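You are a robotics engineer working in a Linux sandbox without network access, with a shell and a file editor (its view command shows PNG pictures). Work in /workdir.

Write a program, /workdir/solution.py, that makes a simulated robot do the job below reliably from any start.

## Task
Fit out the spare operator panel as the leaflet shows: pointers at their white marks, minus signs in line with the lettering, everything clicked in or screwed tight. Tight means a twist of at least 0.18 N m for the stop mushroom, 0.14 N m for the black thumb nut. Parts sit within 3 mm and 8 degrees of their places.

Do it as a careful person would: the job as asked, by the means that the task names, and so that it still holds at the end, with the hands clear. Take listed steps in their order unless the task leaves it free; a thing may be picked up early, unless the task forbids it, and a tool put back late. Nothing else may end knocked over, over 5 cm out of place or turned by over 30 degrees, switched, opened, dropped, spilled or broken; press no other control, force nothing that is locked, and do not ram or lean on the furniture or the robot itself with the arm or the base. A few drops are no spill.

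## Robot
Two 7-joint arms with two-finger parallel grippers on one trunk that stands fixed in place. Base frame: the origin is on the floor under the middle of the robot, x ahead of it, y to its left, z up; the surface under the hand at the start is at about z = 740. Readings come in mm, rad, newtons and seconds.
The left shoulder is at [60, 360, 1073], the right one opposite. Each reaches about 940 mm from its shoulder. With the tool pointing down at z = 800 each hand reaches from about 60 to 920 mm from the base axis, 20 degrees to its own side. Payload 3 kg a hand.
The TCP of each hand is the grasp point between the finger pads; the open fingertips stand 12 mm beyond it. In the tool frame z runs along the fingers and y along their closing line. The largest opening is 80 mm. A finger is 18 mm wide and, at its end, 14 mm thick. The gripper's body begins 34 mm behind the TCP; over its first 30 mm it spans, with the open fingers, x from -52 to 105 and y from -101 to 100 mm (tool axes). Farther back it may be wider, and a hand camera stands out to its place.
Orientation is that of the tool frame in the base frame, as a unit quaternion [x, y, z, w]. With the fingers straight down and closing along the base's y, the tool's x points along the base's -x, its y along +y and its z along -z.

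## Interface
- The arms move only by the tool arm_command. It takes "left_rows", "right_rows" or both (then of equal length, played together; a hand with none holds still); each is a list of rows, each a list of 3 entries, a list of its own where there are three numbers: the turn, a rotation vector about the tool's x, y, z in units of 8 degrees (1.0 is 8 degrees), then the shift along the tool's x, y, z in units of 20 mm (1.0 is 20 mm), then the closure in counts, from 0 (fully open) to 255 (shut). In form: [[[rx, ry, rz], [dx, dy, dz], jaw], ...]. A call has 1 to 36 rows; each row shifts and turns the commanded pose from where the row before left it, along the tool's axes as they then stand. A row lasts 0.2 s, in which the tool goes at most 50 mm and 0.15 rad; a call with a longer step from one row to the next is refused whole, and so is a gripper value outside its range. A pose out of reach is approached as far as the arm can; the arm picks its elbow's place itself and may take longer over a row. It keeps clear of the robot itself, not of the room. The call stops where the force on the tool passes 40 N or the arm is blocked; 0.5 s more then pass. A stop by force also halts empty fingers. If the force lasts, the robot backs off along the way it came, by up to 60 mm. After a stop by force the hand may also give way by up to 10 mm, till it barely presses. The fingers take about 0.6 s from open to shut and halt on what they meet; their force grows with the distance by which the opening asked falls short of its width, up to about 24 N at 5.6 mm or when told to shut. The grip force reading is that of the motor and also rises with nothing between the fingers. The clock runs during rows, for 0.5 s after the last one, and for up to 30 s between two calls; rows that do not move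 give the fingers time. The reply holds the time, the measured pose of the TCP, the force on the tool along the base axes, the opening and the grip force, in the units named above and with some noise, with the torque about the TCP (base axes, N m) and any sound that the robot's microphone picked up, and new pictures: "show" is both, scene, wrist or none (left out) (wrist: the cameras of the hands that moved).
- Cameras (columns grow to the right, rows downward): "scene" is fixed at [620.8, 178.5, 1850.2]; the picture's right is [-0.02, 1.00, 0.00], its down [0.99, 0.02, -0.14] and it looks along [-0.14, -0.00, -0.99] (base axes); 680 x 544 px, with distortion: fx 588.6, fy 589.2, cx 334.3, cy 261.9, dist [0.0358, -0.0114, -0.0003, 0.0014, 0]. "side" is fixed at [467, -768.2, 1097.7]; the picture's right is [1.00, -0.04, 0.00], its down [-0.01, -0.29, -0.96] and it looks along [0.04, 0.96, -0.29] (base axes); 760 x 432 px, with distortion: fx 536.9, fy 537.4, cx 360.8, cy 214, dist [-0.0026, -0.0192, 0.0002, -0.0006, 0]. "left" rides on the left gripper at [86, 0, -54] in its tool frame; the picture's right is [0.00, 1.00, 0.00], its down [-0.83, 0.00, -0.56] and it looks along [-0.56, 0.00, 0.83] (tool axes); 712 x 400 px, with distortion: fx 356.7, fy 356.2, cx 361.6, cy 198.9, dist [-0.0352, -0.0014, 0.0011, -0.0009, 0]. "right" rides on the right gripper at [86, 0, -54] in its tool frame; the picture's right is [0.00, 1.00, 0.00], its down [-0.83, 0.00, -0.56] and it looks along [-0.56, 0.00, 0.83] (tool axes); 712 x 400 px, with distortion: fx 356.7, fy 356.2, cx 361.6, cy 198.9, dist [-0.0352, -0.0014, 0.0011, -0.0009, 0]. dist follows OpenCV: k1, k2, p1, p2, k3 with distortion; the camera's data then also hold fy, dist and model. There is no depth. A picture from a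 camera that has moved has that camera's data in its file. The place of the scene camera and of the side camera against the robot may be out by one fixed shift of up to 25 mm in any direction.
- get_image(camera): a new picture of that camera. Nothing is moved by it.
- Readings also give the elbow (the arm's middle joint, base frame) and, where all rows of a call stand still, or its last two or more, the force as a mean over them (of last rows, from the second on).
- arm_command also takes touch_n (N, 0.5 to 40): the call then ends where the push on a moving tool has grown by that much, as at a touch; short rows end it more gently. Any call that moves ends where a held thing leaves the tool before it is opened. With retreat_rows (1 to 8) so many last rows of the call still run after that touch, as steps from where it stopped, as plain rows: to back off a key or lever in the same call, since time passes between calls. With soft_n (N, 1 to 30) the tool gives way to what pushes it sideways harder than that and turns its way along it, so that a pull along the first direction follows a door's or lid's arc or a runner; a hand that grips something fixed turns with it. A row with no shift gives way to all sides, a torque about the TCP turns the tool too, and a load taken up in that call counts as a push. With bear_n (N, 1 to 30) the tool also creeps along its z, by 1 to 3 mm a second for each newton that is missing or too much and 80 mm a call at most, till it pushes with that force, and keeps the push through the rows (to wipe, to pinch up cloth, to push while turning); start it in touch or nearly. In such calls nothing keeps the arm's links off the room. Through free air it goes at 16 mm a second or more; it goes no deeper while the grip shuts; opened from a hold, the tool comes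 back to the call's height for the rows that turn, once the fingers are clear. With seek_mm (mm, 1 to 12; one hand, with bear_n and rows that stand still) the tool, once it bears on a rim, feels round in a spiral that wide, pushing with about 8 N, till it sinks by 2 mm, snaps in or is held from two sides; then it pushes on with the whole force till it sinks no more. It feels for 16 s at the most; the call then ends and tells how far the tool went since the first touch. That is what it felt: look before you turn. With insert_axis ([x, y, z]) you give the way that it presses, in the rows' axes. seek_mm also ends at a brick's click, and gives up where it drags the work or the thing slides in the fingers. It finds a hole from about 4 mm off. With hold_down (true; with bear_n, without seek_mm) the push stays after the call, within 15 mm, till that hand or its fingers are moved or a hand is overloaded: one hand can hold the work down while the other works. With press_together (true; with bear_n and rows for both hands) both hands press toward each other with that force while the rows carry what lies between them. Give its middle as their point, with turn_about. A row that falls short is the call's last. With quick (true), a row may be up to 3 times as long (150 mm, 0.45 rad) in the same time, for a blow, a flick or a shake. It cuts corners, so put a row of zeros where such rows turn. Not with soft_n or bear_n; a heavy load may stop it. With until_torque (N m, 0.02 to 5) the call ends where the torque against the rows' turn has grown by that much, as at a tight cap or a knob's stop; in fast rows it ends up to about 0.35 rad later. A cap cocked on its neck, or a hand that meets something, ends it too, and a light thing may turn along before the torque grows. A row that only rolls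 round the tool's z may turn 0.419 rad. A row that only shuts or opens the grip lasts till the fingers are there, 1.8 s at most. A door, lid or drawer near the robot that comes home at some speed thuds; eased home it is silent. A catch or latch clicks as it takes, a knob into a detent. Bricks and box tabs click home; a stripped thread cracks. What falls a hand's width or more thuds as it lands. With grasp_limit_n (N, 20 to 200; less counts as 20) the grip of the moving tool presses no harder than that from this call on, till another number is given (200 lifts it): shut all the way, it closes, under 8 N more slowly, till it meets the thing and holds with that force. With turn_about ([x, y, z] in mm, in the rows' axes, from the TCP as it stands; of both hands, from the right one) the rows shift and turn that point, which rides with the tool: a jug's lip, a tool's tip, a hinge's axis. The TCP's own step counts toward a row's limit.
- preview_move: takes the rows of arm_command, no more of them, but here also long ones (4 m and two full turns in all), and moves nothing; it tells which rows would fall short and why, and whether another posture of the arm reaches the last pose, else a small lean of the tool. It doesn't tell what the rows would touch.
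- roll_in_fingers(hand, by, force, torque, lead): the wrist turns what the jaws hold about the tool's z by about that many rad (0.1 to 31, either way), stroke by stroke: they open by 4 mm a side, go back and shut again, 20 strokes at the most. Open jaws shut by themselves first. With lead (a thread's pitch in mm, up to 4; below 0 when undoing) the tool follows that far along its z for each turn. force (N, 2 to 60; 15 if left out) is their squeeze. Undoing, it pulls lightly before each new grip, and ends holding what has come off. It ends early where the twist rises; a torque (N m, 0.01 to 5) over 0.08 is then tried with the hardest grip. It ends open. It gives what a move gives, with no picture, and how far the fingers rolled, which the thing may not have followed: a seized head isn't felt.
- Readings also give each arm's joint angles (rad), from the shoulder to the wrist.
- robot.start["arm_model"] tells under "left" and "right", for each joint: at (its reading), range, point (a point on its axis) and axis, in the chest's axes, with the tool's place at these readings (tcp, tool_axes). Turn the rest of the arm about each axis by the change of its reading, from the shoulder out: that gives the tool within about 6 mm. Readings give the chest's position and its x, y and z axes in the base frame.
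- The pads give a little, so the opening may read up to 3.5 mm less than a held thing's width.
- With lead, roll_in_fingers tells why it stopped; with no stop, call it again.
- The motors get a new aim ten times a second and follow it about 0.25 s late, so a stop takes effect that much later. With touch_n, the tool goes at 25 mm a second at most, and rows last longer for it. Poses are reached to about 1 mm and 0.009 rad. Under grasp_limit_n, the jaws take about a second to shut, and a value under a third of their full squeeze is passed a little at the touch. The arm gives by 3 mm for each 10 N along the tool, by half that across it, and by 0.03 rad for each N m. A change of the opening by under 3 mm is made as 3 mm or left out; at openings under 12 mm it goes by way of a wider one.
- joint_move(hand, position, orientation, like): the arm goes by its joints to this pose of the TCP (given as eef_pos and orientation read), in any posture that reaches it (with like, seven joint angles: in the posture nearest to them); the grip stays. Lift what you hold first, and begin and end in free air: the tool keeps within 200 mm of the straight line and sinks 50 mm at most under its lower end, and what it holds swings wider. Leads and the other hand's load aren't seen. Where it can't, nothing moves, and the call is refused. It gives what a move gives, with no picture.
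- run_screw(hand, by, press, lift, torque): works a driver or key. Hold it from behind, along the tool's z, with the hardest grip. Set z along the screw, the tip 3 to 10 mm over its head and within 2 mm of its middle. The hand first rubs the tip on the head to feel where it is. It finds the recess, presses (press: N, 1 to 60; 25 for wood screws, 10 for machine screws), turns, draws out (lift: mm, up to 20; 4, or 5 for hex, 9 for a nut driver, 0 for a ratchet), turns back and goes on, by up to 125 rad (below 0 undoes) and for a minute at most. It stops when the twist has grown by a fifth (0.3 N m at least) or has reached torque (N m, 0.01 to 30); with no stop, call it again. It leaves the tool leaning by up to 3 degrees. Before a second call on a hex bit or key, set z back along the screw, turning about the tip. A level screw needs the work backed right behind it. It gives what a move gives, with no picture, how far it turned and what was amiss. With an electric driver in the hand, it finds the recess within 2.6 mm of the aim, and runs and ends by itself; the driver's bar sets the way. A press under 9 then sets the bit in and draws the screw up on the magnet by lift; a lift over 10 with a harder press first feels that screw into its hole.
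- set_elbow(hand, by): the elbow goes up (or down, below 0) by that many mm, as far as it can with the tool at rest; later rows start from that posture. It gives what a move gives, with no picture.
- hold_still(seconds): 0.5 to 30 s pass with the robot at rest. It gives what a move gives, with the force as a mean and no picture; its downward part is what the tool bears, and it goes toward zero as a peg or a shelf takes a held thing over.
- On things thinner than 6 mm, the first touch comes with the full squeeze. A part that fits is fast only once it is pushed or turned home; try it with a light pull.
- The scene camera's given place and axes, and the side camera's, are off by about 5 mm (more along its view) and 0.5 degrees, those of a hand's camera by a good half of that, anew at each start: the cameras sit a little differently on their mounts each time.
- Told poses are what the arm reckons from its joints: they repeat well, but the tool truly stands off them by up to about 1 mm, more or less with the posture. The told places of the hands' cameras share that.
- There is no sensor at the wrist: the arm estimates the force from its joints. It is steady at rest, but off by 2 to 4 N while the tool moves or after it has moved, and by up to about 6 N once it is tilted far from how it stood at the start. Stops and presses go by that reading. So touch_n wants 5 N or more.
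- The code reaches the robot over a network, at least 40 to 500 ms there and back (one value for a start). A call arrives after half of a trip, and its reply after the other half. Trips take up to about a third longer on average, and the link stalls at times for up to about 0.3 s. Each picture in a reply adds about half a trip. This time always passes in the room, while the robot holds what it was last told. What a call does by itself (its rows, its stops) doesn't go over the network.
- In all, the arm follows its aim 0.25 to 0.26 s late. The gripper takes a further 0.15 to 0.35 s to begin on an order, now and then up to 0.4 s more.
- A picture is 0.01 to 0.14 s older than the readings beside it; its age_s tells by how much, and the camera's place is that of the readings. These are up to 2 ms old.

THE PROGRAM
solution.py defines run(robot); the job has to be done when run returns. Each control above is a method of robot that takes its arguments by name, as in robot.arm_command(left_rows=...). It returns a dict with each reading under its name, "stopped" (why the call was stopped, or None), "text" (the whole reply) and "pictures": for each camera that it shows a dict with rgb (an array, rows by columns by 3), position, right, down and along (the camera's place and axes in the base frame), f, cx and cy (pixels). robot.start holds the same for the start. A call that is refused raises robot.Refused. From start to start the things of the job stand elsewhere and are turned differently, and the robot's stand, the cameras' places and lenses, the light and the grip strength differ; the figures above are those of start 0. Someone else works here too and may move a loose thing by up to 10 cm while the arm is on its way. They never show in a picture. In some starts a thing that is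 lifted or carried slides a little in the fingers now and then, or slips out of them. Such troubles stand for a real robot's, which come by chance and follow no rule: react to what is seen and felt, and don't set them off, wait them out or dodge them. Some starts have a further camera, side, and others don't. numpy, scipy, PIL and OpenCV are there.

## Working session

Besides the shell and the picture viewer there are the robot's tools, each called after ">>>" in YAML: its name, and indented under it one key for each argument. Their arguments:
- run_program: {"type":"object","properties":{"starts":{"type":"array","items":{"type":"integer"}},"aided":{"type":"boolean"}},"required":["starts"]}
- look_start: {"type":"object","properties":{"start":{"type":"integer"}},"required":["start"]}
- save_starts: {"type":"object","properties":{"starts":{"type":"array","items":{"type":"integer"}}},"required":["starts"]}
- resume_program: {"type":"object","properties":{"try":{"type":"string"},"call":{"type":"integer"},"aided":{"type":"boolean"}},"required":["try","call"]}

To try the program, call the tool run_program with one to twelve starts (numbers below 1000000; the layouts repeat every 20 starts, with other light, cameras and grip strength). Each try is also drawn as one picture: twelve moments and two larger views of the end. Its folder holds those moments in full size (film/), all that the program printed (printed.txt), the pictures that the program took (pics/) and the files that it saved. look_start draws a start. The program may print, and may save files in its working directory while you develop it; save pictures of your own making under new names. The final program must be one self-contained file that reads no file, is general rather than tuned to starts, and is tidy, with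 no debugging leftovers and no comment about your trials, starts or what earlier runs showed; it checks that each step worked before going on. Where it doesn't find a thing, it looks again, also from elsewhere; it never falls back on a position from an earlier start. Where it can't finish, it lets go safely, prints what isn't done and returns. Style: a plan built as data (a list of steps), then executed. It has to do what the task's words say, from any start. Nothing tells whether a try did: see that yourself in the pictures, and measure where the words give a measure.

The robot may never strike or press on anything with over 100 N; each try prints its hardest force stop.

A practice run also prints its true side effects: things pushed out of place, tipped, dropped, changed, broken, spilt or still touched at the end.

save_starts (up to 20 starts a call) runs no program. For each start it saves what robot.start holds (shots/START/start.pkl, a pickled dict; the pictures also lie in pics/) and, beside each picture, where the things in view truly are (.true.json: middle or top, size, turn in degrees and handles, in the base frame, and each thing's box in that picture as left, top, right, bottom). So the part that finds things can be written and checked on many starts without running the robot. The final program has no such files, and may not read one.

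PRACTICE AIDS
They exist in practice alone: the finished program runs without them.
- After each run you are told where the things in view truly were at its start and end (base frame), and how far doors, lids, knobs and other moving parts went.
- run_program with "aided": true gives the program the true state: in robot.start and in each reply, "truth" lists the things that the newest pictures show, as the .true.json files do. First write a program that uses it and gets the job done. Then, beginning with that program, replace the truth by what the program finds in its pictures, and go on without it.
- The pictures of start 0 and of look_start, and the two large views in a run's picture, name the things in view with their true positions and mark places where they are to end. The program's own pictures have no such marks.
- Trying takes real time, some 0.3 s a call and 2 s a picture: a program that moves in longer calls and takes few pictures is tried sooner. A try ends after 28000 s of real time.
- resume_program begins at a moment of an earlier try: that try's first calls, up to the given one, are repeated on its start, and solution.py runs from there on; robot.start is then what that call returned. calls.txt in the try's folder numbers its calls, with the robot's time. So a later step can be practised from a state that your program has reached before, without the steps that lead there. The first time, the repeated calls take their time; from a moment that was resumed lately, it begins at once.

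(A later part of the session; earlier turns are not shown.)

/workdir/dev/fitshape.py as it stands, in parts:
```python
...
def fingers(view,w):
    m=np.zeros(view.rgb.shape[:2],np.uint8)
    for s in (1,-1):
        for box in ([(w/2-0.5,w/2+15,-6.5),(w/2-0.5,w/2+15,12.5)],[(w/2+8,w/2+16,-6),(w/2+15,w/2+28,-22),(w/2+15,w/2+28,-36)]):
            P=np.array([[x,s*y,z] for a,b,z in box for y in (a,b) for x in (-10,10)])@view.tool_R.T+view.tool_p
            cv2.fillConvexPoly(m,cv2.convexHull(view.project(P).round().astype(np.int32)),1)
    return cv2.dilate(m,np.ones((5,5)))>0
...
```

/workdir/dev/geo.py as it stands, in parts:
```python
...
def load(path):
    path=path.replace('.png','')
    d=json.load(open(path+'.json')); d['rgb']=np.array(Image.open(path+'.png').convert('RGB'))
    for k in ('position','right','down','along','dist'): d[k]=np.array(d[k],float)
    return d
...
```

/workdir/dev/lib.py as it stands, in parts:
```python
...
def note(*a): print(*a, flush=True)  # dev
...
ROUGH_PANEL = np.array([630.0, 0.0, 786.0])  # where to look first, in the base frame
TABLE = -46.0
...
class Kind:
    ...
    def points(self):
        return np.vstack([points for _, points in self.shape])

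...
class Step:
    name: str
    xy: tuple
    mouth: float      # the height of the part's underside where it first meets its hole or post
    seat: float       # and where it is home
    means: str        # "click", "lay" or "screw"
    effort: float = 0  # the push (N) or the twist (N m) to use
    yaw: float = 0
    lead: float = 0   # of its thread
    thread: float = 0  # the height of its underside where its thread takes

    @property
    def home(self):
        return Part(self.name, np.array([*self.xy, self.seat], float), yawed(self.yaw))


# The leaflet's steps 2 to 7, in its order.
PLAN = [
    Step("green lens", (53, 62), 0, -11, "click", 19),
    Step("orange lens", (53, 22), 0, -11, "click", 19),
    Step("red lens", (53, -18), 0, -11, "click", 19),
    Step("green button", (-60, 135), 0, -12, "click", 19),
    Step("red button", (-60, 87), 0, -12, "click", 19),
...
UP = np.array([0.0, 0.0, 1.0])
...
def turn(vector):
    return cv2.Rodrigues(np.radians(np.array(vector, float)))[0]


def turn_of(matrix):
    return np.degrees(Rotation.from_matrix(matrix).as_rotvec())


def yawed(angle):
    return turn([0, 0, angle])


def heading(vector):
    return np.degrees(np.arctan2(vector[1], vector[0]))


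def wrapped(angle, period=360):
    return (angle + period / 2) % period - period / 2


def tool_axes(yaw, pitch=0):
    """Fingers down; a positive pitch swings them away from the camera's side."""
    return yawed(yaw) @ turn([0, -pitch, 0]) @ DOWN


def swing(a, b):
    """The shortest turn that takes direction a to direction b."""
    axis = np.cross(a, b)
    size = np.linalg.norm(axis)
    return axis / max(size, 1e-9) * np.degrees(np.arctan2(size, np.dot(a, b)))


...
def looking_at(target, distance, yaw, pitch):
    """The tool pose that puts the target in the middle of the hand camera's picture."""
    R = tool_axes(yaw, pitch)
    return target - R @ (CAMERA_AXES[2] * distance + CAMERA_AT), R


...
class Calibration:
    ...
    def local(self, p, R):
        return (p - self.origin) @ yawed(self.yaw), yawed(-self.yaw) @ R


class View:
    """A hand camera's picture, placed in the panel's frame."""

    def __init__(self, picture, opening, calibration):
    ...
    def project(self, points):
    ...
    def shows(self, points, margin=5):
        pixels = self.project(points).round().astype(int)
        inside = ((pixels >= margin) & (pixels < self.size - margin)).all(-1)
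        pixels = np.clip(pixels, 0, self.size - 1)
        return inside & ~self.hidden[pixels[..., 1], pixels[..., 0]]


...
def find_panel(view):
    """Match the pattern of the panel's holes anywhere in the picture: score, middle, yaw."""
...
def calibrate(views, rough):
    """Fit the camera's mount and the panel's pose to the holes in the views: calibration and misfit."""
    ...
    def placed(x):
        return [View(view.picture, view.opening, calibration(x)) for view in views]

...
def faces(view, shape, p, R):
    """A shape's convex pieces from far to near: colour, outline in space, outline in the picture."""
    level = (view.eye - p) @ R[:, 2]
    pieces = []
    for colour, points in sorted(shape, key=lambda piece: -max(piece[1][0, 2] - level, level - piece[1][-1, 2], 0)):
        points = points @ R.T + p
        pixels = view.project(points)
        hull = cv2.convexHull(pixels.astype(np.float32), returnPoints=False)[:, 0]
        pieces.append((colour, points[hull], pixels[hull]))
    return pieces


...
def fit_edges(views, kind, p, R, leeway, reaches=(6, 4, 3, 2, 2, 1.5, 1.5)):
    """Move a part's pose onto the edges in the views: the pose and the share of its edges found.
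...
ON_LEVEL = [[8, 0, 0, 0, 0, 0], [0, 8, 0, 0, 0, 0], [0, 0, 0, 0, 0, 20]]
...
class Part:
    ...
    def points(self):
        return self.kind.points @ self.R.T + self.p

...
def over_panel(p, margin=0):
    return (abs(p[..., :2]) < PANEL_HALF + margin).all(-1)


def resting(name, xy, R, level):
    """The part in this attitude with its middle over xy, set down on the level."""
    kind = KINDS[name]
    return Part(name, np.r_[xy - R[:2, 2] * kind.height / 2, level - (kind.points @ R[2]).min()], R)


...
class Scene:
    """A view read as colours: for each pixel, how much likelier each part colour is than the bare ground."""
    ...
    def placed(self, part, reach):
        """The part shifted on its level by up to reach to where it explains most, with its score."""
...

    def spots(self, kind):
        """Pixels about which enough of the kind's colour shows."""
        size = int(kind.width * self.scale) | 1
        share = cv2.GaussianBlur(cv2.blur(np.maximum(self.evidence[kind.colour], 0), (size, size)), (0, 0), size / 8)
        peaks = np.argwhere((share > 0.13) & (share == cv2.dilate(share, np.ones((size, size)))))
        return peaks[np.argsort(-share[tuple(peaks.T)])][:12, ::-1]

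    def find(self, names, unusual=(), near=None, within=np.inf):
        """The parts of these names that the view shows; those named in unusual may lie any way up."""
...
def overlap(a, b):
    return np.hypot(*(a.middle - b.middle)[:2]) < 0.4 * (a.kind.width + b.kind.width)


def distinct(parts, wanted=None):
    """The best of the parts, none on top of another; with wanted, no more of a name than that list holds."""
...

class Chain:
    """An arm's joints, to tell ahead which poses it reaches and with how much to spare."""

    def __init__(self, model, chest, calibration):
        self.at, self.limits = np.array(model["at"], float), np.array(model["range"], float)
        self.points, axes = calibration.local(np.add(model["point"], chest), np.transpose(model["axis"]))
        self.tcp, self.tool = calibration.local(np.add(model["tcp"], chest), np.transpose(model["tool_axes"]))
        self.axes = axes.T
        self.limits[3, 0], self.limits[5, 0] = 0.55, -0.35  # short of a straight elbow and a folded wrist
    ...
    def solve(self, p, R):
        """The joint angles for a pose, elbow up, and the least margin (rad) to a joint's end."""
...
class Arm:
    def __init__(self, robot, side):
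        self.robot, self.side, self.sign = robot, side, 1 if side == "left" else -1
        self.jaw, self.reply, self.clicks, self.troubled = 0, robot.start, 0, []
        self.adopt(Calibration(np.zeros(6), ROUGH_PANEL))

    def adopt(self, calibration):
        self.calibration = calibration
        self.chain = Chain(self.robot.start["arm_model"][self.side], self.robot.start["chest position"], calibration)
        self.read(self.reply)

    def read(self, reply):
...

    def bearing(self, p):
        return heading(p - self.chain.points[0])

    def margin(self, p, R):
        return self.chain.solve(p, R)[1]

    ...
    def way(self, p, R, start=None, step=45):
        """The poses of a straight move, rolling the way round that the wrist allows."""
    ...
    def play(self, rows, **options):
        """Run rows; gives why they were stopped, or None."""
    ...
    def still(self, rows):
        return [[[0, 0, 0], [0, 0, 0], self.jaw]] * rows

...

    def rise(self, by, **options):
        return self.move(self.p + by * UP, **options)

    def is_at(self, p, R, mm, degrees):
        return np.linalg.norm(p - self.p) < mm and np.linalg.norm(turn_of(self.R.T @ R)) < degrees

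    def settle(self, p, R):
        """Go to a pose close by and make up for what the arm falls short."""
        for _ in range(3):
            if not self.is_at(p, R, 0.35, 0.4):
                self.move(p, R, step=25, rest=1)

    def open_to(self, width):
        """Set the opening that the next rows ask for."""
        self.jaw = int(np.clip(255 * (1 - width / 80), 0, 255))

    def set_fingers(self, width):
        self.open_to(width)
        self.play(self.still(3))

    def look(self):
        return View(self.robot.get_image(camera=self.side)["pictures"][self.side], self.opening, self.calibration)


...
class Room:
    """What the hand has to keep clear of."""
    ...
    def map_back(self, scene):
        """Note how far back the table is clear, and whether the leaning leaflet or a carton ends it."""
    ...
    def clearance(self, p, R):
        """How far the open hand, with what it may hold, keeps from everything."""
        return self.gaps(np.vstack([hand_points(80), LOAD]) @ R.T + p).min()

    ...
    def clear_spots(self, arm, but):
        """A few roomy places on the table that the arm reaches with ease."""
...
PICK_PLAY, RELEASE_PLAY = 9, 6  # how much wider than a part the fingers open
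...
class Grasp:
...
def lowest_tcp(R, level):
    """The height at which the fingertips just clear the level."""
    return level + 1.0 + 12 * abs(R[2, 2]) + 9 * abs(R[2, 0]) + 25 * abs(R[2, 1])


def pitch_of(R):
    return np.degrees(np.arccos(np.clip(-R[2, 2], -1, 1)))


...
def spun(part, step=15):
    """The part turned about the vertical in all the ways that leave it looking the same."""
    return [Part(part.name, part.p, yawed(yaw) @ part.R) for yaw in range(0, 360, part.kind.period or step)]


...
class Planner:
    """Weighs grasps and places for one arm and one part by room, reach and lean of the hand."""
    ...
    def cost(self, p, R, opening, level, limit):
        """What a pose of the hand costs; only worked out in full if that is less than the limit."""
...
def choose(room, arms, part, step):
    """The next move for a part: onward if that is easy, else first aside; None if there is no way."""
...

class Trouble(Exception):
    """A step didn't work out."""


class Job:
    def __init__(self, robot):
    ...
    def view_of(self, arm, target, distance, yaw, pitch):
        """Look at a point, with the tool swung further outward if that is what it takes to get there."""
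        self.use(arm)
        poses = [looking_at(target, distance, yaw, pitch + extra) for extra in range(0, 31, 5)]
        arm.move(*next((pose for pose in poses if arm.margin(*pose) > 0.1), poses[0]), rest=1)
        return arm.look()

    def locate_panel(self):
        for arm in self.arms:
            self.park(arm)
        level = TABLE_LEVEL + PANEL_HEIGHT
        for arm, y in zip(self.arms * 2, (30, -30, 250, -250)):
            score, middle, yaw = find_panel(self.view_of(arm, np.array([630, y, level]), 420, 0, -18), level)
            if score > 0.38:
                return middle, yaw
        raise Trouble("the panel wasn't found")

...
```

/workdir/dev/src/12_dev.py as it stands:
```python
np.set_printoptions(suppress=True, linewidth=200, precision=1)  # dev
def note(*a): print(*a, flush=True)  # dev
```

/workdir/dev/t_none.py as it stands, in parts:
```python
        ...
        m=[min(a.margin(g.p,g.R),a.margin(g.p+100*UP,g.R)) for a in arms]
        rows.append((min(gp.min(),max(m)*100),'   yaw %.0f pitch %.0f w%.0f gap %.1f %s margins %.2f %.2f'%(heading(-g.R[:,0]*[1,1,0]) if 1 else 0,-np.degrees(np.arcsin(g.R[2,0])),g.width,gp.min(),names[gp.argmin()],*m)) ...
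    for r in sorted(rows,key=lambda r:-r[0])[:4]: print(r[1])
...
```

View /tmp/m.png

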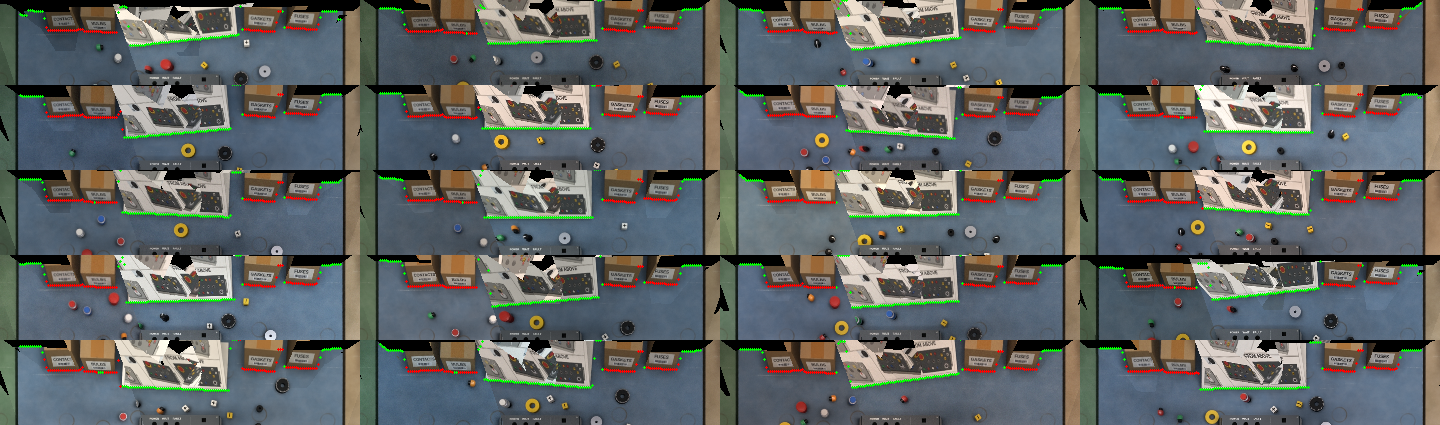

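```bash
cd /workdir/dev; cat > src/70_job.py <<'EOF'

# ---------------------------------------------------------------- the job

CRUISE = 80       # the TCP's least height for moves across
STIFFNESS = 2.4   # N for each mm that the arm is asked to go beyond what it meets
# Views of the panel: place along it, swivel of the hand, distance, pitch. The last three are spares.
PANEL_VIEWS = [(0, 0, 260, -28), (90, 0, 200, 0), (-80, 0, 200, 0), (-30, -70, 190, 0), (30, -140, 190, 0),
               (30, 75, 190, 0), (0, 35, 230, -10), (0, -35, 230, -10), (0, -100, 230, 0)]
# Views of one side of the table: x, y, yaw, pitch.
SURVEY = [(100, 250, 0, -15), (-160, 250, 0, -25), (-130, 60, 0, -20), (60, 430, 0, -15)]
SEARCH = [(0, 60, 0, -10), (110, 40, 60, 0), (-90, 200, -90, -10), (120, 260, 90, -10), (-200, 430, 30, -15), (130, 500, 0, 0)]
SEATED = [[1, 0, 0, 0, 0, 0], [0, 1, 0, 0, 0, 0], [0, 0, 3, 0, 0, 0], [0, 0, 0, 0, 0, 20]]


class Trouble(Exception):
    """Something didn't work out."""


class Job:
    def __init__(self, robot):
        self.arms = [Arm(robot, side) for side in ("left", "right")]
        self.room, self.todo = Room(), list(PLAN)
        self.astray = set()  # names of parts that may lie any way up
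        self.active = None

    # ------------------------------------------------------------ getting about

    def travel(self, arm, p, R):
        """Up, across at a height where the hand is clear of everything, and down. One arm at a time is over the work."""
        if self.active not in (None, arm):
            self.park(self.active)
        self.active = arm
        for height in range(CRUISE, 261, 20):
            start, end = np.r_[arm.p[:2], max(height, arm.p[2])], np.r_[p[:2], max(height, p[2])]
            if all(self.room.clearance(*pose) > 6 for pose in arm.way(end, R, start, step=25)):
                break
        for pose in (start, arm.R), (end, R):
            if not arm.is_at(*pose, 2, 1) and arm.move(*pose):
                raise Trouble("the hand met something on its way")
        if not arm.is_at(end, R, 8, 4):
            arm.rise(max(200 - arm.p[2], 1))
            arm.repose(np.r_[p[:2], max(200, p[2])], R)
        if not arm.is_at(p, R, 2, 1) and arm.move(p, R, step=25, touch_n=15):
            raise Trouble("the hand met something on its way down")

    def park(self, arm):
        self.active = None
        self.travel(arm, *arm.calibration.local(np.array([350, 540 * arm.sign, 1070]), tool_axes(30 * arm.sign)))
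        self.active = None

    def view_of(self, arm, target, distance, yaw, pitch):
        """Look at a point, with the tool swung further outward if that is what it takes to get there."""
        poses = [looking_at(np.array(target, float), distance, yaw, pitch + extra) for extra in range(0, 31, 5)]
        arm.open_to(80)
        self.travel(arm, *next((pose for pose in poses if arm.margin(*pose) > 0.1), poses[0]))
        return arm.look()

    # ------------------------------------------------------------ looking

    def measure_panel(self):
        """Views of the holes from several sides tell each arm the panel's pose and how its camera sits."""
        for arm in self.arms:
            self.park(arm)
        for arm, y in zip(self.arms * 2, (30, -30, 250, -250)):
            score, middle, yaw = find_panel(self.view_of(arm, (0, y, 0), 420, 0, -18))
            if score > 0.38:
                break
        else:
            raise Trouble("the panel wasn't found")
        rough = Calibration(np.zeros(6), ROUGH_PANEL + middle, yaw)
        for each in sorted(self.arms, key=lambda each: each is not arm):
            each.adopt(rough)
            views, misfit = [], np.inf
            for along, swivel, distance, pitch in PANEL_VIEWS:
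                target = np.array([-10, along * each.sign, 0])
                views.append(self.view_of(each, target, distance, each.bearing(target) + swivel * each.sign, pitch))
                if len(views) >= 6:
                    calibration, misfit = calibrate(views, rough)
                    if misfit < 0.35:
                        break
            else:
                raise Trouble(f"the {each.side} arm couldn't measure the panel")
            note("calibrated", each.side, calibration.origin, "%.2f %.2f" % (calibration.yaw, misfit))  # dev
            each.adopt(calibration)

    def observe(self, view, close=False):
        """Bring the list of loose parts up to date with a view. A close one overrules what was seen before."""
        scene, wanted = Scene(view, self.room.fitted), [step.name for step in self.todo]
        seen = scene.find(dict.fromkeys(wanted), self.astray)
        if close:
            known = [part for part in self.room.loose if not any(overlap(part, other) for other in seen) and not scene.lacks(part)]
            self.room.loose = distinct(seen + known)
        else:
            self.room.loose = distinct(seen + self.room.loose, wanted)
        return scene

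    def survey(self, stations, until=None):
        """Look over the table; with until, only till a part of that name is known."""
        scenes = []
        for arm in sorted(self.arms, key=lambda arm: arm is not self.active):
            for x, y, yaw, pitch in stations:
                scenes.append(self.observe(self.view_of(arm, (x, y * arm.sign, TABLE), 410, yaw * arm.sign, pitch)))
                if any(part.name == until for part in self.room.loose):
                    return scenes
        return scenes

    def nearest(self, step):
        """The loose part for a step; looks again, and from elsewhere, if none is known."""
        for stations, astray in (((), False), (SURVEY, False), (SEARCH, True), (SURVEY, True)):
            if astray:
                self.astray.add(step.name)
            self.survey(stations, step.name)
            parts = [part for part in self.room.loose if part.name == step.name]
            if parts:
                return min(parts, key=lambda part: part.level * -9 + np.linalg.norm(part.p - step.home.p) - 500 * part.match)
        raise Trouble(f"no {step.name} was found")

    def sight(self, arm, part):
        """Look at a part from close by and measure how it lies; None if it is no longer there."""
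        view = arm.look()
        self.observe(view, close=True)
        same = [other for other in self.room.loose if other.name == part.name and view.shows(other.middle)]
        part = min(same, key=lambda other: np.linalg.norm(other.p - part.p), default=None)
        if part:
            part.p, part.R, share = fit_edges([view], part.kind, part.p, part.R, ON_LEVEL)
            note("   sight", part.middle, "tilt %.0f match %.2f share %.2f" % (part.tilt, part.match, share), against_truth(arm, part))  # dev
        return part

    # ------------------------------------------------------------ taking

    def size_up(self, step):
        """Find the part, choose a move and go over it, till a close look bears the choice out."""
        part = None
        for _ in range(6):
            checked = part is not None
            part = part or self.nearest(step)
            move = choose(self.room, [self.active] if checked else self.arms, part, step) or choose(self.room, self.arms, part, step)
            if move is None:
                self.room.loose.remove(part)
                raise Trouble(f"there is no way to take the {part.name}")
            arm, grasp = move.arm, move.grasp
            note("  move", arm.side, part.middle, "cost %.1f yaw %.0f pitch %.0f w %.0f doubt %.1f -> %s pitch %.0f" % (move.cost, heading(grasp.R[:, 1]) - 90, -np.degrees(np.arcsin(grasp.R[2, 0])), grasp.width, grasp.doubt, move.place.goal.p, pitch_of(move.place.R)))  # dev
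            over = grasp.p + grasp.R[:, 2] * (CRUISE - grasp.p[2]) / grasp.R[2, 2]
            if checked and arm is self.active and arm.is_at(over, grasp.R, 60, 25):
                return part, move
            arm.open_to(grasp.width + PICK_PLAY + 20)
            self.travel(arm, over, grasp.R)
            part = self.sight(arm, part)
        raise Trouble(f"the {step.name} couldn't be made out")

    def take(self, part, move):
        """Grip the part and lift it; gives its pose in the tool's frame."""
        arm, grasp = move.arm, move.grasp
        clear = max(part.points[:, 2].max() + 7 - lowest_tcp(grasp.R, 0) + 2 * 12 - grasp.p[2], 12)
        arm.open_to(grasp.width + PICK_PLAY)
        self.travel(arm, grasp.p + UP * clear, grasp.R)
        arm.settle(grasp.p + UP * clear, grasp.R)
        p, R, share = fit_edges([arm.look()], part.kind, part.p, part.R, ON_LEVEL)
        note("   near", p - part.p, "turn %.1f share %.2f" % (turn_of(R @ part.R.T)[2], share), against_truth(arm, Part(part.name, p, R)))  # dev
        if share < 0.5 or np.linalg.norm(p - part.p) > 3:
            raise Trouble(f"the {part.name} isn't where it was")
        motion = R @ part.R.T if part.kind.period or part.tilt > 30 else np.eye(3)
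        at, axes, R = p + motion @ (grasp.p - part.p), motion @ grasp.R, motion @ part.R
        arm.settle(at + UP * clear, axes)
        if arm.move(at, axes, step=4, rest=1, touch_n=9):
            arm.troubled.append((grasp.p, grasp.R))
            raise Trouble(f"the fingers met something on their way to the {part.name}")
        arm.set_fingers(0)
        note("   grip", arm.p - at, "w %.1f of %.1f" % (arm.opening, grasp.width), arm.force)  # dev
        if not (part.kind.width if grasp.askew else grasp.width) - 3.5 < arm.opening < grasp.width + 1.5:
            arm.troubled.append((grasp.p, grasp.R))
            arm.set_fingers(grasp.width + PICK_PLAY)
            raise Trouble(f"the {part.name} wasn't gripped as meant")
        self.room.loose.remove(part)
        arm.hold = Part(part.name, (p - at + (at - arm.p) @ (np.eye(3) - np.outer(arm.R[:, 1], arm.R[:, 1]))) @ arm.R, arm.R.T @ R)
        arm.grip = arm.opening
        self.check_hold(arm, False)  # dev

    def check_hold(self, arm, update=True):
        """See whether the part is still in the fingers, and where."""
        name = arm.hold.name
        if arm.opening < 0.5 * arm.grip:
            arm.hold = None
            self.astray.add(name)
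            raise Trouble(f"the {name} slipped out of the fingers")
        held, (x, y, z) = arm.held, arm.R.T
        leeway = [np.r_[3 * x, 0, 0, 0], np.r_[0.3 * y, 0, 0, 0], np.r_[3 * z, 0, 0, 0], np.r_[0, 0, 0, 8 * y]]
        p, R, share = fit_edges([arm.look()], held.kind, held.p, held.R, leeway, (12, 8, 6, 4, 3, 2, 2, 1.5))
        note("   hold", (p + R[:, 2] * held.kind.height / 2 - held.middle) @ arm.R, turn_of(R @ held.R.T) @ arm.R, "share %.2f w %.1f" % (share, arm.opening), against_truth(arm, held, arm.R))  # dev

    # ------------------------------------------------------------ putting down

    def bring(self, arm, goals, above):
        """Carry the held part to so far above the best of its goals; gives the place."""
        for look in (True, False):
            place = Planner(self.room, arm, None).place(Grasp(arm.p, arm.R, arm.grip), arm.held, goals)[1]
            if place is None:
                raise Trouble(f"the {arm.hold.name} can't be put down as it is held")
            goals = [place.goal]
            hover = place.p + UP * (above - place.short)
            self.travel(arm, hover, place.R)
            arm.settle(hover, place.R)
            if look:
                self.check_hold(arm)
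        return place

    def let_go(self, arm):
        if arm.force[2] > 4:
            arm.rise(arm.force[2] / STIFFNESS - 1)
        arm.set_fingers(arm.opening + 1 + RELEASE_PLAY)
        arm.hold = None

    def set_down(self, arm, goals):
        place = self.bring(arm, goals, 8)
        arm.move(place.p - UP * 1.5, place.R, step=1.5, rest=1, touch_n=7)
        note("   down", arm.p - place.p, arm.force, "short %.1f" % place.short)  # dev
        self.let_go(arm)
        arm.move(arm.p - arm.R[:, 2] * 30 * (pitch_of(arm.R) > 45) + UP * 4, step=10)
        self.room.loose.append(replace(place.goal, score=1, match=1))
        self.astray.add(place.goal.name)

    def seat(self, arm, step):
        """Bring the held part into its hole or onto its post, and push it home if it clicks."""
        place = self.bring(arm, spun(step.home), step.mouth - step.seat + 8)
        depth = {"click": 2.5, "lay": -1, "screw": step.thread - step.seat - 1}[step.means]
        clicks = arm.clicks
        arm.move(place.p + UP * max(depth - place.short, -0.5), place.R, step=2.5, rest=1, touch_n=8)
        note("   in", arm.p - place.p, arm.force, "underside %.1f short %.1f" % (arm.held.p[2], place.short))  # dev
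        if arm.held.p[2] > step.mouth - 2.5:
            arm.play(arm.still(3), bear_n=10, seek_mm=4, insert_axis=(-arm.R[2]).tolist())
            note("   seek", arm.p - place.p, arm.force, arm.reply["text"][-300:])  # dev
            if arm.held.p[2] > step.mouth - 2.5:
                raise Trouble(f"the {step.name} didn't go in")
        if step.means == "click":
            arm.rise(place.p[2] - arm.p[2] - (step.effort - max(arm.force[2], 0)) / STIFFNESS, step=1.5, rest=2)
            note("   push", arm.p - place.p, arm.force, "clicks", arm.clicks - clicks)  # dev
        self.let_go(arm)
        if step.means == "click" and arm.clicks == clicks:
            self.press(arm, step)
        if step.means == "screw":
            self.screw(arm, step)

    def press(self, arm, step):
        """Push a part home from above with the shut fingers."""
        top = step.home.p + UP * (step.home.kind.height + 12)
        planner = Planner(self.room, arm, None)
        R = min((tool_axes(yaw) for yaw in range(0, 360, 15)), key=lambda R: planner.cost(top, R, 0, top[2] - 12, np.inf))
        self.travel(arm, top + UP * 25, R)
        arm.set_fingers(0)
        arm.settle(top + UP * 25, R)
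        arm.move(top, R, step=2.5, rest=1, touch_n=8)
        arm.rise(top[2] - arm.p[2] - (step.effort + 4 - max(arm.force[2], 0)) / STIFFNESS, step=1.5, rest=2)
        note("   press", arm.p - top, arm.force)  # dev
        arm.rise(25)

    def screw(self, arm, step):
        """Turn a part that sits on its thread, a turn at a time, till it is tight."""
        kind, rolled = step.home.kind, 0
        R = turn(swing(arm.R[:, 2], -UP)) @ arm.R
        while rolled < (step.thread - step.seat) / step.lead * 2 * np.pi + 20:
            underside = max(step.thread - rolled * step.lead / (2 * np.pi), step.seat)
            arm.settle(np.r_[step.xy, underside + kind.grip], R)
            arm.read(arm.robot.roll_in_fingers(hand=arm.side, by=6.3, force=15, torque=step.effort, lead=step.lead))
            note("   roll", arm.p - np.r_[step.xy, underside + kind.grip], [l for l in arm.reply["text"].splitlines() if "rolled" in l], arm.joints)  # dev
            arm.open_to(arm.opening + 1)
            if "rose to the torque" in arm.reply["text"]:
                return
            rolled, R = rolled + 6.3, turn(swing(arm.R[:, 2], -UP)) @ arm.R
        raise Trouble(f"the {step.name} didn't get tight")

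    def is_home(self, view, step):
        home = step.home
        p, R, share = fit_edges([view], home.kind, home.p, home.R, SEATED)
        match = Scene(view, [part for part in self.room.fitted if not overlap(part, home)]).placed(home, 1).match
        note("   home", p - home.p, "turn %.1f share %.2f match %.2f" % (turn_of(R @ home.R.T)[2], share, match))  # dev
        return True

    # ------------------------------------------------------------ the steps

    def fit(self, step):
        """Move the step's part on till it is seated and seen to be home."""
        for _ in range(6):
            part, move = self.size_up(step)
            arm = move.arm
            self.take(part, move)
            if not move.seats:
                self.set_down(arm, move.goals(Grasp(arm.p, arm.R, arm.grip)) if False else [move.place.goal])
                continue
            self.seat(arm, step)
            arm.rise(CRUISE - arm.p[2])
            if not self.is_home(arm.look(), step):
                raise Trouble(f"the {step.name} isn't home")
            return
        raise Trouble(f"the {step.name} couldn't be stood upright")

    def recover(self):
        """Put down whatever is held and lift the hand clear."""
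        arm = self.active
        if arm and arm.hold:
            held = arm.held
            self.set_down(arm, [resting(held.name, xy, yawed(yaw) @ held.R, TABLE)
                                for xy in self.room.clear_spots(arm, None) for yaw in range(0, 360, 30)])

    def carry_out(self):
        self.measure_panel()
        for scene in self.survey(SURVEY):
            self.room.map_back(scene)
        note("survey", len(self.room.loose), "parts")  # dev
        while self.todo:
            step = self.todo[0]
            for attempt in range(8):
                note("STEP", step.name, step.xy, "attempt", attempt, "t", max(arm.reply["time"] for arm in self.arms))  # dev
                try:
                    self.fit(step)
                    break
                except Trouble as trouble:
                    print(f"Trying again: {trouble}.")
                    self.recover()
            else:
                raise Trouble(f"the {step.name} couldn't be fitted")
            self.room.fitted.append(self.todo.pop(0).home)


def run(robot):
    job = Job(robot)
    try:
        job.carry_out()
    except Trouble as trouble:
        print(f"Stopped: {trouble}.")
    if job.active:
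        job.park(job.active)
    print("Not done: " + ", ".join(step.name for step in job.todo) if job.todo else "The panel is fitted out.")
EOF
python - <<'EOF'
s=open('src/60_arm.py').read()
s=s.replace('''        self.jaw, self.reply, self.clicks, self.troubled = 0, robot.start, 0, []
''','''        self.jaw, self.reply, self.clicks = 0, robot.start, 0
        self.hold, self.grip = None, 0  # the held part in the tool's frame, and the opening on it
        self.troubled = []              # poses at which something went wrong
''')
s=s.replace('''    def bearing(self, p):''','''    @property
    def held(self):
        return Part(self.hold.name, self.p + self.R @ self.hold.p, self.R @ self.hold.R)

    def bearing(self, p):''')
s=s.replace('''    def rise(self, by''','''    def repose(self, p, R):
        """Reach a pose by the joints, in the usual posture."""
        position, axes = self.calibration.base(p, R)
        try:
            self.read(self.robot.joint_move(hand=self.side, position=position.tolist(), like=self.chain.solve(p, R)[0].tolist(),
                                            orientation=Rotation.from_matrix(axes).as_quat().tolist()))
            note("   reposed", self.p - p, self.joints)  # dev
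        except self.robot.Refused as refusal:
            raise Trouble(f"the {self.side} arm can't get there ({refusal})") from None

    def rise(self, by''')
s=s.replace('''class Chain:''','''class Trouble(Exception):
    """Something didn't work out."""


class Chain:''')
s=s.replace('''        return View(self.robot.get_image(camera=self.side)["pictures"][self.side], self.opening, self.calibration)
''','''        reply = self.robot.get_image(camera=self.side)
        self.truth = reply.get("truth")  # dev
        return View(reply["pictures"][self.side], self.opening, self.calibration)
''')
open('src/60_arm.py','w').write(s)
s=open('src/70_job.py').read()
s=s.replace('''class Trouble(Exception):
    """Something didn't work out."""


''','')
open('src/70_job.py','w').write(s)
s=open('src/30_camera.py').read()
s=s.replace('''yawed(-self.yaw) @ R

''','''yawed(-self.yaw) @ R

    def base(self, p, R):
        return self.origin + yawed(self.yaw) @ p, yawed(self.yaw) @ R

''',1)
open('src/30_camera.py','w').write(s)
s=open('src/40_shapes.py').read()
s=s.replace('''        points = points @ R.T + p
        pixels = view.project(points)
        hull = cv2.convexHull(pixels.astype(np.float32), returnPoints=False)[:, 0]
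        pieces.append((colour, points[hull], pixels[hull]))
''','''        points = points @ R.T + p
        if points[:, 2].max() > 0.6 or not over_panel(p):  # else it is sunk in its hole
            pixels = view.project(points)
            hull = cv2.convexHull(pixels.astype(np.float32), returnPoints=False)[:, 0]
            pieces.append((colour, points[hull], pixels[hull]))
''').replace("or not over_panel(p):","or not over_panel(p) or p[2] < -20:")
open('src/40_shapes.py','w').write(s)
s=open('src/45_find.py').read()
s=s.replace('''    def spots(self, kind):''','''    def lacks(self, part):
        """Whether the part's place is in plain view and the part isn't there."""
        pixels = self.view.project(part.points[::5]).round().astype(int)
        plain = self.view.shows(part.points, 10).all() and not self.ignored[pixels[:, 1], pixels[:, 0]].any()
        return plain and self.placed(part, 3).match < 0.2

    def spots(self, kind):''')
open('src/45_find.py','w').write(s)
EOF
cat >> src/12_dev.py <<'EOF'
def against_truth(arm, part, axes=np.eye(3)):  # dev
    names = {'hand feed wheel': 'hand wheel', 'pointer knob': 'knob', 'white plus keycap': 'plus keycap', 'yellow minus keycap': 'minus keycap'}  # dev
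    things = [t for t in getattr(arm, 'truth', None) or [] if names.get(t['name'], t['name'].replace('lamp ', '').replace('push ', '')) == part.name]  # dev
    if not things: return ''  # dev
    o = arm.calibration.origin; o = np.r_[o[:2].round(-1), 786]  # dev
    t = min(things, key=lambda t: np.linalg.norm(np.array(t['centre']) - o - part.middle))  # dev
    yaw = heading(part.R[:, 2]) - 90 if part.tilt > 30 else heading(part.R[:, 0]) - 90 * (part.name == 'knob')  # dev
    return '| true-est %s dyaw %.1f %s' % ((np.array(t['centre']) - o - part.middle) @ axes, wrapped(t['yaw'] - yaw, part.kind.period or 360), {k: v for k, v in t.items() if k not in ('name', 'centre', 'yaw', 'size', 'box', 'handles')})  # dev
EOF
cat > build.sh <<'EOF'
#!/bin/bash
# build.sh [extra]: lib.py = all parts; solution.py = lib + extra. build.sh final: without the dev lines
cd /workdir/dev; cat src/*.py > lib.py
if [ "$1" = final ]; then grep -v '# dev$' lib.py > ../solution.py; else cat lib.py $1 > ../solution.py; fi
EOF
cat > x_few.py <<'EOF'
PLAN[:] = [PLAN[i] for i in (0, 1, 3, 7, 12)]
_observe = Job.observe
def observe(self, view, close=False):
    todo = self.todo; self.todo = self.todo + [s for s in ALL if s not in PLAN]
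    try: return _observe(self, view, close)
    finally: self.todo = todo
Job.observe = observe
EOF
sed -i '1i ALL = list(PLAN)' x_few.py; ./build.sh x_few.py; python -c "import lib"; python -m pyflakes lib.py 2>/dev/null; python - <<'EOF'
import json
print(json.load(open('/workdir/shots/0/pics/000_scene.true.json'))['things'][:2])
EOF
```

```text
[{'name': 'stop collar', 'centre': [593.0, 541.0, 745.0], 'size': [54.0, 54.0, 10.0], 'yaw': 73.0, 'tilt': 0, 'foot_top_z': [740.0, 750.0], 'box': [518, 323, 549, 353]}, {'name': 'scale ring', 'centre': [664.0, -142.0, 744.0], 'size': [58.0, 58.0, 9.0], 'yaw': 110.0, 'tilt': 0, 'foot_top_z': [740.0, 749.0], 'box': [142, 353, 176, 386]}]
```

```bash
cd /workdir/dev; python - <<'EOF'
s=open('src/70_job.py').read()
s=s.replace("clear = max(part.points[:, 2].max() + 7 - lowest_tcp(grasp.R, 0) + 2 * 12 - grasp.p[2], 12)","clear = lowest_tcp(grasp.R, part.points[:, 2].max() + 5) - grasp.p[2]")
open('src/70_job.py','w').write(s)
EOF
./build.sh x_few.py
```

```text
(no output)
```

>>> run_program:
  starts: [0,3]
  aided: true

```text
start 0: the program ran to its end; ended at 593 s after 335 calls; force stops 0; side effects: none; picture: runs/017_start0/film.png
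truly, at the start (base frame, mm): stop collar middle [593.0, 541.0, 745.0], turned 73.0 degrees; scale ring middle [664.0, -142.0, 744.0], turned 110.0 degrees; hand feed wheel middle [689.0, -234.0, 748.0], turned -121.0 degrees; green lamp lens middle [783.0, 421.0, 751.0], turned 11.0 degrees; orange lamp lens middle [399.0, 171.0, 751.0], turned -114.0 degrees; red lamp lens middle [698.0, 217.0, 751.0], turned -86.0 degrees; green push button middle [622.0, 435.0, 753.0], turned -144.0 degrees; red push button middle [426.0, 296.0, 753.0], turned -118.0 degrees; white push button middle [737.0, 350.0, 753.0], turned 147.0 degrees; blue push button middle [427.0, 96.0, 753.0], turned 86.0 degrees; pointer knob middle [313.0, 411.0, 749.0], turned 0.0 degrees; pointer knob middle [532.0, 393.0, 749.0], turned -77.0 degrees; pointer knob middle [486.0, -191.0, 749.0], turned 162.0 degrees; white plus keycap middle [797.0, -164.0, 750.0], turned -85.0 degrees; yellow minus keycap middle [420.0, -51.0, 750.0], turned -161.0 degrees; yellow minus keycap middle [712.0, -2.0, 750.0], turned 47.0 degrees
truly, at the end (base frame, mm): stop collar middle [593.0, 541.0, 745.0], turned 73.0 degrees; scale ring middle [664.0, -142.0, 744.0], turned 110.0 degrees; hand feed wheel middle [689.0, -234.0, 748.0], turned -121.0 degrees; green lamp lens middle [633.0, 162.0, 790.0], turned -68.0 degrees; orange lamp lens middle [633.0, 122.0, 790.0], turned 142.0 degrees; red lamp lens middle [698.0, 217.0, 751.0], turned -86.0 degrees; green push button middle [520.0, 235.0, 788.0], turned -146.0 degrees; red push button middle [426.0, 296.0, 753.0], turned -118.0 degrees; white push button middle [737.0, 350.0, 753.0], turned 147.0 degrees; blue push button middle [427.0, 96.0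, 753.0], turned 86.0 degrees; pointer knob middle [313.0, 411.0, 749.0], turned 0.0 degrees; pointer knob middle [579.0, 166.0, 798.0], turned -89.0 degrees; pointer knob middle [486.0, -191.0, 749.0], turned 162.0 degrees; white plus keycap middle [797.0, -164.0, 750.0], turned -85.0 degrees; yellow minus keycap middle [617.0, 18.0, 788.0], turned -91.0 degrees; yellow minus keycap middle [712.0, -2.0, 750.0], turned 47.0 degrees
 | true-est [-0.3  0.2 -0.5] dyaw -145.9 {'tilt': 0, 'foot_top_z': [740.0, 767.0]}
   hold [-0.9  1.   0.8] [0.  0.9 0. ] share 0.80 w 28.8 | true-est [-0.2  1.2 -0.3] dyaw -145.7 {'tilt': 0, 'foot_top_z': [794.0, 821.0]}
   in [ 0.1 -0.3  2.4] [ 0.1 -1.  -0.6] underside -9.6 short 0.0
    ['heard: snap']
   push [ 0.4 -0.5  0.1] [-6.1 -4.1 21.8] clicks 1
   home [ 1.1  0.2 -1.8] turn -0.5 share 0.76 match 0.00
STEP knob (-1, 66) attempt 0 t 491.2
  move left [-47.5 293.5 -36.4] cost 1.1 yaw 15 pitch -0 w 20 doubt 0.0 -> [-1. 66.  2.] pitch 0
   sight [-47.7 293.6 -36.4] tilt 0 match 0.83 share 0.81 | true-est [-0.3 -0.6 -0.6] dyaw 1.9 {'tilt': 0, 'foot_top_z': [740.0, 759.0]}
  move left [-47.7 293.6 -36.4] cost 1.1 yaw 11 pitch -0 w 20 doubt 0.0 -> [-1. 66.  2.] pitch 0
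   near [ 0.4 -0.   0. ] turn 1.6 share 0.70 | true-est [-0.7 -0.5 -0.6] dyaw 0.3 {'tilt': 0, 'foot_top_z': [740.0, 759.0]}
   grip [-0.5  0.3  0.5] w 19.4 of 20.0 [-0.1  0.5  0.2]
   hold [-1.2  0.9  1.3] [-0.   1.5  0. ] share 0.82 w 19.4 | true-est [ 0.4  1.2 -0.5] dyaw 0.3 {'tilt': 0, 'foot_top_z': [740.0, 759.0]}
   hold [-0.9  0.8  1.9] [-0.   1.1 -0. ] share 0.83 w 19.4 | true-est [1.  0.3 0.1] dyaw 0.7 {'tilt': 0, 'foot_top_z': [808.0, 828.0]}
   in [ 0.6 -0.6  2.2] [ 0.1 -0.8 -0.1] underside 4.2 short 0.0
    ['heard: snap']
   push [ 1.4 -0.4 -2. ] [-4.   0.7 20. ] clicks 1
   home [0.6 0.  0. ] turn -0.9 share 0.74 match 0.00
STEP minus keycap (37, -82) attempt 0 t 535.7
  move right [-160.1 -150.8  -36. ] cost 0.8 yaw 18 pitch -0 w 20 doubt 0.0 -> [ 37.  -82.   -8.2] pitch 0
   sight [-160.6 -151.2  -36. ] tilt 0 match 0.85 share 0.77 | true-est [ 0.6  0.2 -0. ] dyaw -0.2 {'tilt': 0, 'foot_top_z': [740.0, 760.0]}
  move right [-160.6 -151.2  -36. ] cost 0.8 yaw 19 pitch -0 w 20 doubt 0.0 -> [ 37.  -82.   -8.2] pitch 0
   near [0.9 0.2 0. ] turn 0.5 share 0.76 | true-est [-0.3 -0.  -0. ] dyaw -0.7 {'tilt': 0, 'foot_top_z': [740.0, 760.0]}
   grip [0.7 0.5 0.5] w 19.4 of 20.0 [1.3 0.1 1.9]
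   hold [-3.2 -1.1  2.3] [-0.   1.1 -0. ] share 0.94 w 19.4 | true-est [-0.3 -1.4  0.1] dyaw -0.7 {'tilt': 1, 'foot_top_z': [740.0, 760.0]}
   hold [-2.2 -0.8  3.2] [-0.   1.8  0. ] share 0.92 w 19.2 | true-est [ 1.  -0.6  0.4] dyaw -0.6 {'tilt': 1, 'foot_top_z': [794.0, 814.0]}
   in [-0.7  0.6  2.1] [-2.1 -0.6  1. ] underside -6.1 short 0.0
    ['heard: snap']
   push [-1.   0.5  0.2] [-8.2 -4.  19.1] clicks 1
   home [-0.   0.5 -1.3] turn -0.8 share 0.81 match 0.00
The panel is fitted out.

start 3: the program ran to its end; ended at 392 s after 240 calls; force stops 0; side effects: none; picture: runs/017_start3/film.png
truly, at the start (base frame, mm): stop collar middle [381.0, 309.0, 745.0], turned -91.0 degrees; scale ring middle [449.0, -5.0, 744.0], turned 129.0 degrees; hand feed wheel middle [759.0, -206.0, 748.0], turned -9.0 degrees; green lamp lens middle [587.0, 473.0, 751.0], turned -163.0 degrees; orange lamp lens middle [654.0, 346.0, 751.0], turned 21.0 degrees; red lamp lens middle [469.0, 362.0, 751.0], turned 18.0 degrees; green push button middle [403.0, 142.0, 753.0], turned 85.0 degrees; red push button middle [696.0, 462.0, 753.0], turned 167.0 degrees; white push button middle [479.0, 160.0, 753.0], turned 60.0 degrees; blue push button middle [587.0, 345.0, 753.0], turned 37.0 degrees; pointer knob middle [750.0, 183.0, 749.0], turned -165.0 degrees; pointer knob middle [677.0, 286.0, 749.0], turned 81.0 degrees; pointer knob middle [756.0, -87.0, 749.0], turned -175.0 degrees; white plus keycap middle [618.0, -215.0, 750.0], turned -90.0 degrees; yellow minus keycap middle [473.0, -140.0, 750.0], turned -115.0 degrees; yellow minus keycap middle [669.0, -230.0, 750.0], turned -175.0 degrees
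truly, at the end (base frame, mm): stop collar middle [381.0, 309.0, 745.0], turned -91.0 degrees; scale ring middle [449.0, -5.0, 744.0], turned 129.0 degrees; hand feed wheel middle [759.0, -206.0, 748.0], turned -9.0 degrees; green lamp lens middle [683.0, 112.0, 790.0], turned 127.0 degrees; orange lamp lens middle [683.0, 72.0, 790.0], turned 133.0 degrees; red lamp lens middle [469.0, 362.0, 751.0], turned 18.0 degrees; green push button middle [403.0, 142.0, 753.0], turned 85.0 degrees; red push button middle [696.0, 462.0, 753.0], turned 167.0 degrees; white push button middle [479.0, 160.0, 753.0], turned 60.0 degrees; blue push button middle [587.0, 345.0, 753.0], turned 37.0 degrees; pointer knob middle [750.0, 183.0, 749.0], turned -165.0 degrees; pointer knob middle [677.0, 286.0, 749.0], turned 81.0 degrees; pointer knob middle [756.0, -87.0, 749.0], turned -175.0 degrees; white plus keycap middle [618.0, -215.0, 750.0], turned -90.0 degrees; yellow minus keycap middle [473.0, -140.0, 750.0], turned -115.0 degrees; yellow minus keycap middle [669.0, -230.0, 750.0], turned -175.0 degrees
ue-est [ 0.7 -0.3 -0.5] dyaw 85.8 {'tilt': 0, 'foot_top_z': [740.0, 767.0]}
Trying again: the green button isn't where it was.
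STEP green button (-60, 135) attempt 4 t 343.1
  move right [-227.5   92.2  -32.5] cost 0.5 yaw -0 pitch -0 w 30 doubt 0.0 -> [-60. 135. -12.] pitch 0
   sight [-227.4   92.2  -32.5] tilt 0 match 0.71 share 0.59 | true-est [ 0.4 -0.2 -0.5] dyaw 86.0 {'tilt': 0, 'foot_top_z': [740.0, 767.0]}
  move right [-227.4   92.2  -32.5] cost 0.5 yaw -1 pitch -0 w 30 doubt 0.0 -> [-60. 135. -12.] pitch 0
   near [0.1 0.3 0. ] turn 1.1 share 0.38 | true-est [ 0.3 -0.5 -0.5] dyaw 84.8 {'tilt': 0, 'foot_top_z': [740.0, 767.0]}
Trying again: the green button isn't where it was.
STEP green button (-60, 135) attempt 5 t 353.8
  move right [-227.4   92.2  -32.5] cost 0.5 yaw -1 pitch -0 w 30 doubt 0.0 -> [-60. 135. -12.] pitch 0
   sight [-227.2   92.4  -32.5] tilt 0 match 0.73 share 0.59 | true-est [ 0.2 -0.4 -0.5] dyaw 85.6 {'tilt': 0, 'foot_top_z': [740.0, 767.0]}
  move right [-227.2   92.4  -32.5] cost 0.5 yaw -1 pitch -0 w 30 doubt 0.0 -> [-60. 135. -12.] pitch 0
   near [-0.2 -0.2  0. ] turn -0.8 share 0.46 | true-est [ 0.4 -0.1 -0.5] dyaw 86.4 {'tilt': 0, 'foot_top_z': [740.0, 767.0]}
Trying again: the green button isn't where it was.
STEP green button (-60, 135) attempt 6 t 364.1
  move right [-227.2   92.4  -32.5] cost 0.5 yaw -1 pitch -0 w 30 doubt 0.0 -> [-60. 135. -12.] pitch 0
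   sight [-227.4   92.5  -32.5] tilt 0 match 0.72 share 0.61 | true-est [ 0.4 -0.5 -0.5] dyaw 83.8 {'tilt': 0, 'foot_top_z': [740.0, 767.0]}
  move right [-227.4   92.5  -32.5] cost 0.5 yaw 1 pitch -0 w 30 doubt 0.0 -> [-60. 135. -12.] pitch 0
   near [-0.3 -0.2  0. ] turn 0.5 share 0.44 | true-est [ 0.6 -0.4 -0.5] dyaw 83.3 {'tilt': 0, 'foot_top_z': [740.0, 767.0]}
Trying again: the green button isn't where it was.
STEP green button (-60, 135) attempt 7 t 376.3
  move right [-227.4   92.5  -32.5] cost 0.5 yaw 1 pitch -0 w 30 doubt 0.0 -> [-60. 135. -12.] pitch 0
   sight [-227.5   92.5  -32.5] tilt 0 match 0.73 share 0.62 | true-est [ 0.5 -0.5 -0.5] dyaw 87.3 {'tilt': 0, 'foot_top_z': [740.0, 767.0]}
  move right [-227.5   92.5  -32.5] cost 0.5 yaw -2 pitch -0 w 30 doubt 0.0 -> [-60. 135. -12.] pitch 0
   near [-0.3 -0.   0. ] turn 1.0 share 0.47 | true-est [ 0.7 -0.5 -0.5] dyaw 86.3 {'tilt': 0, 'foot_top_z': [740.0, 767.0]}
Trying again: the green button isn't where it was.
Stopped: the green button couldn't be fitted.
Not done: green button, knob, minus keycap
```

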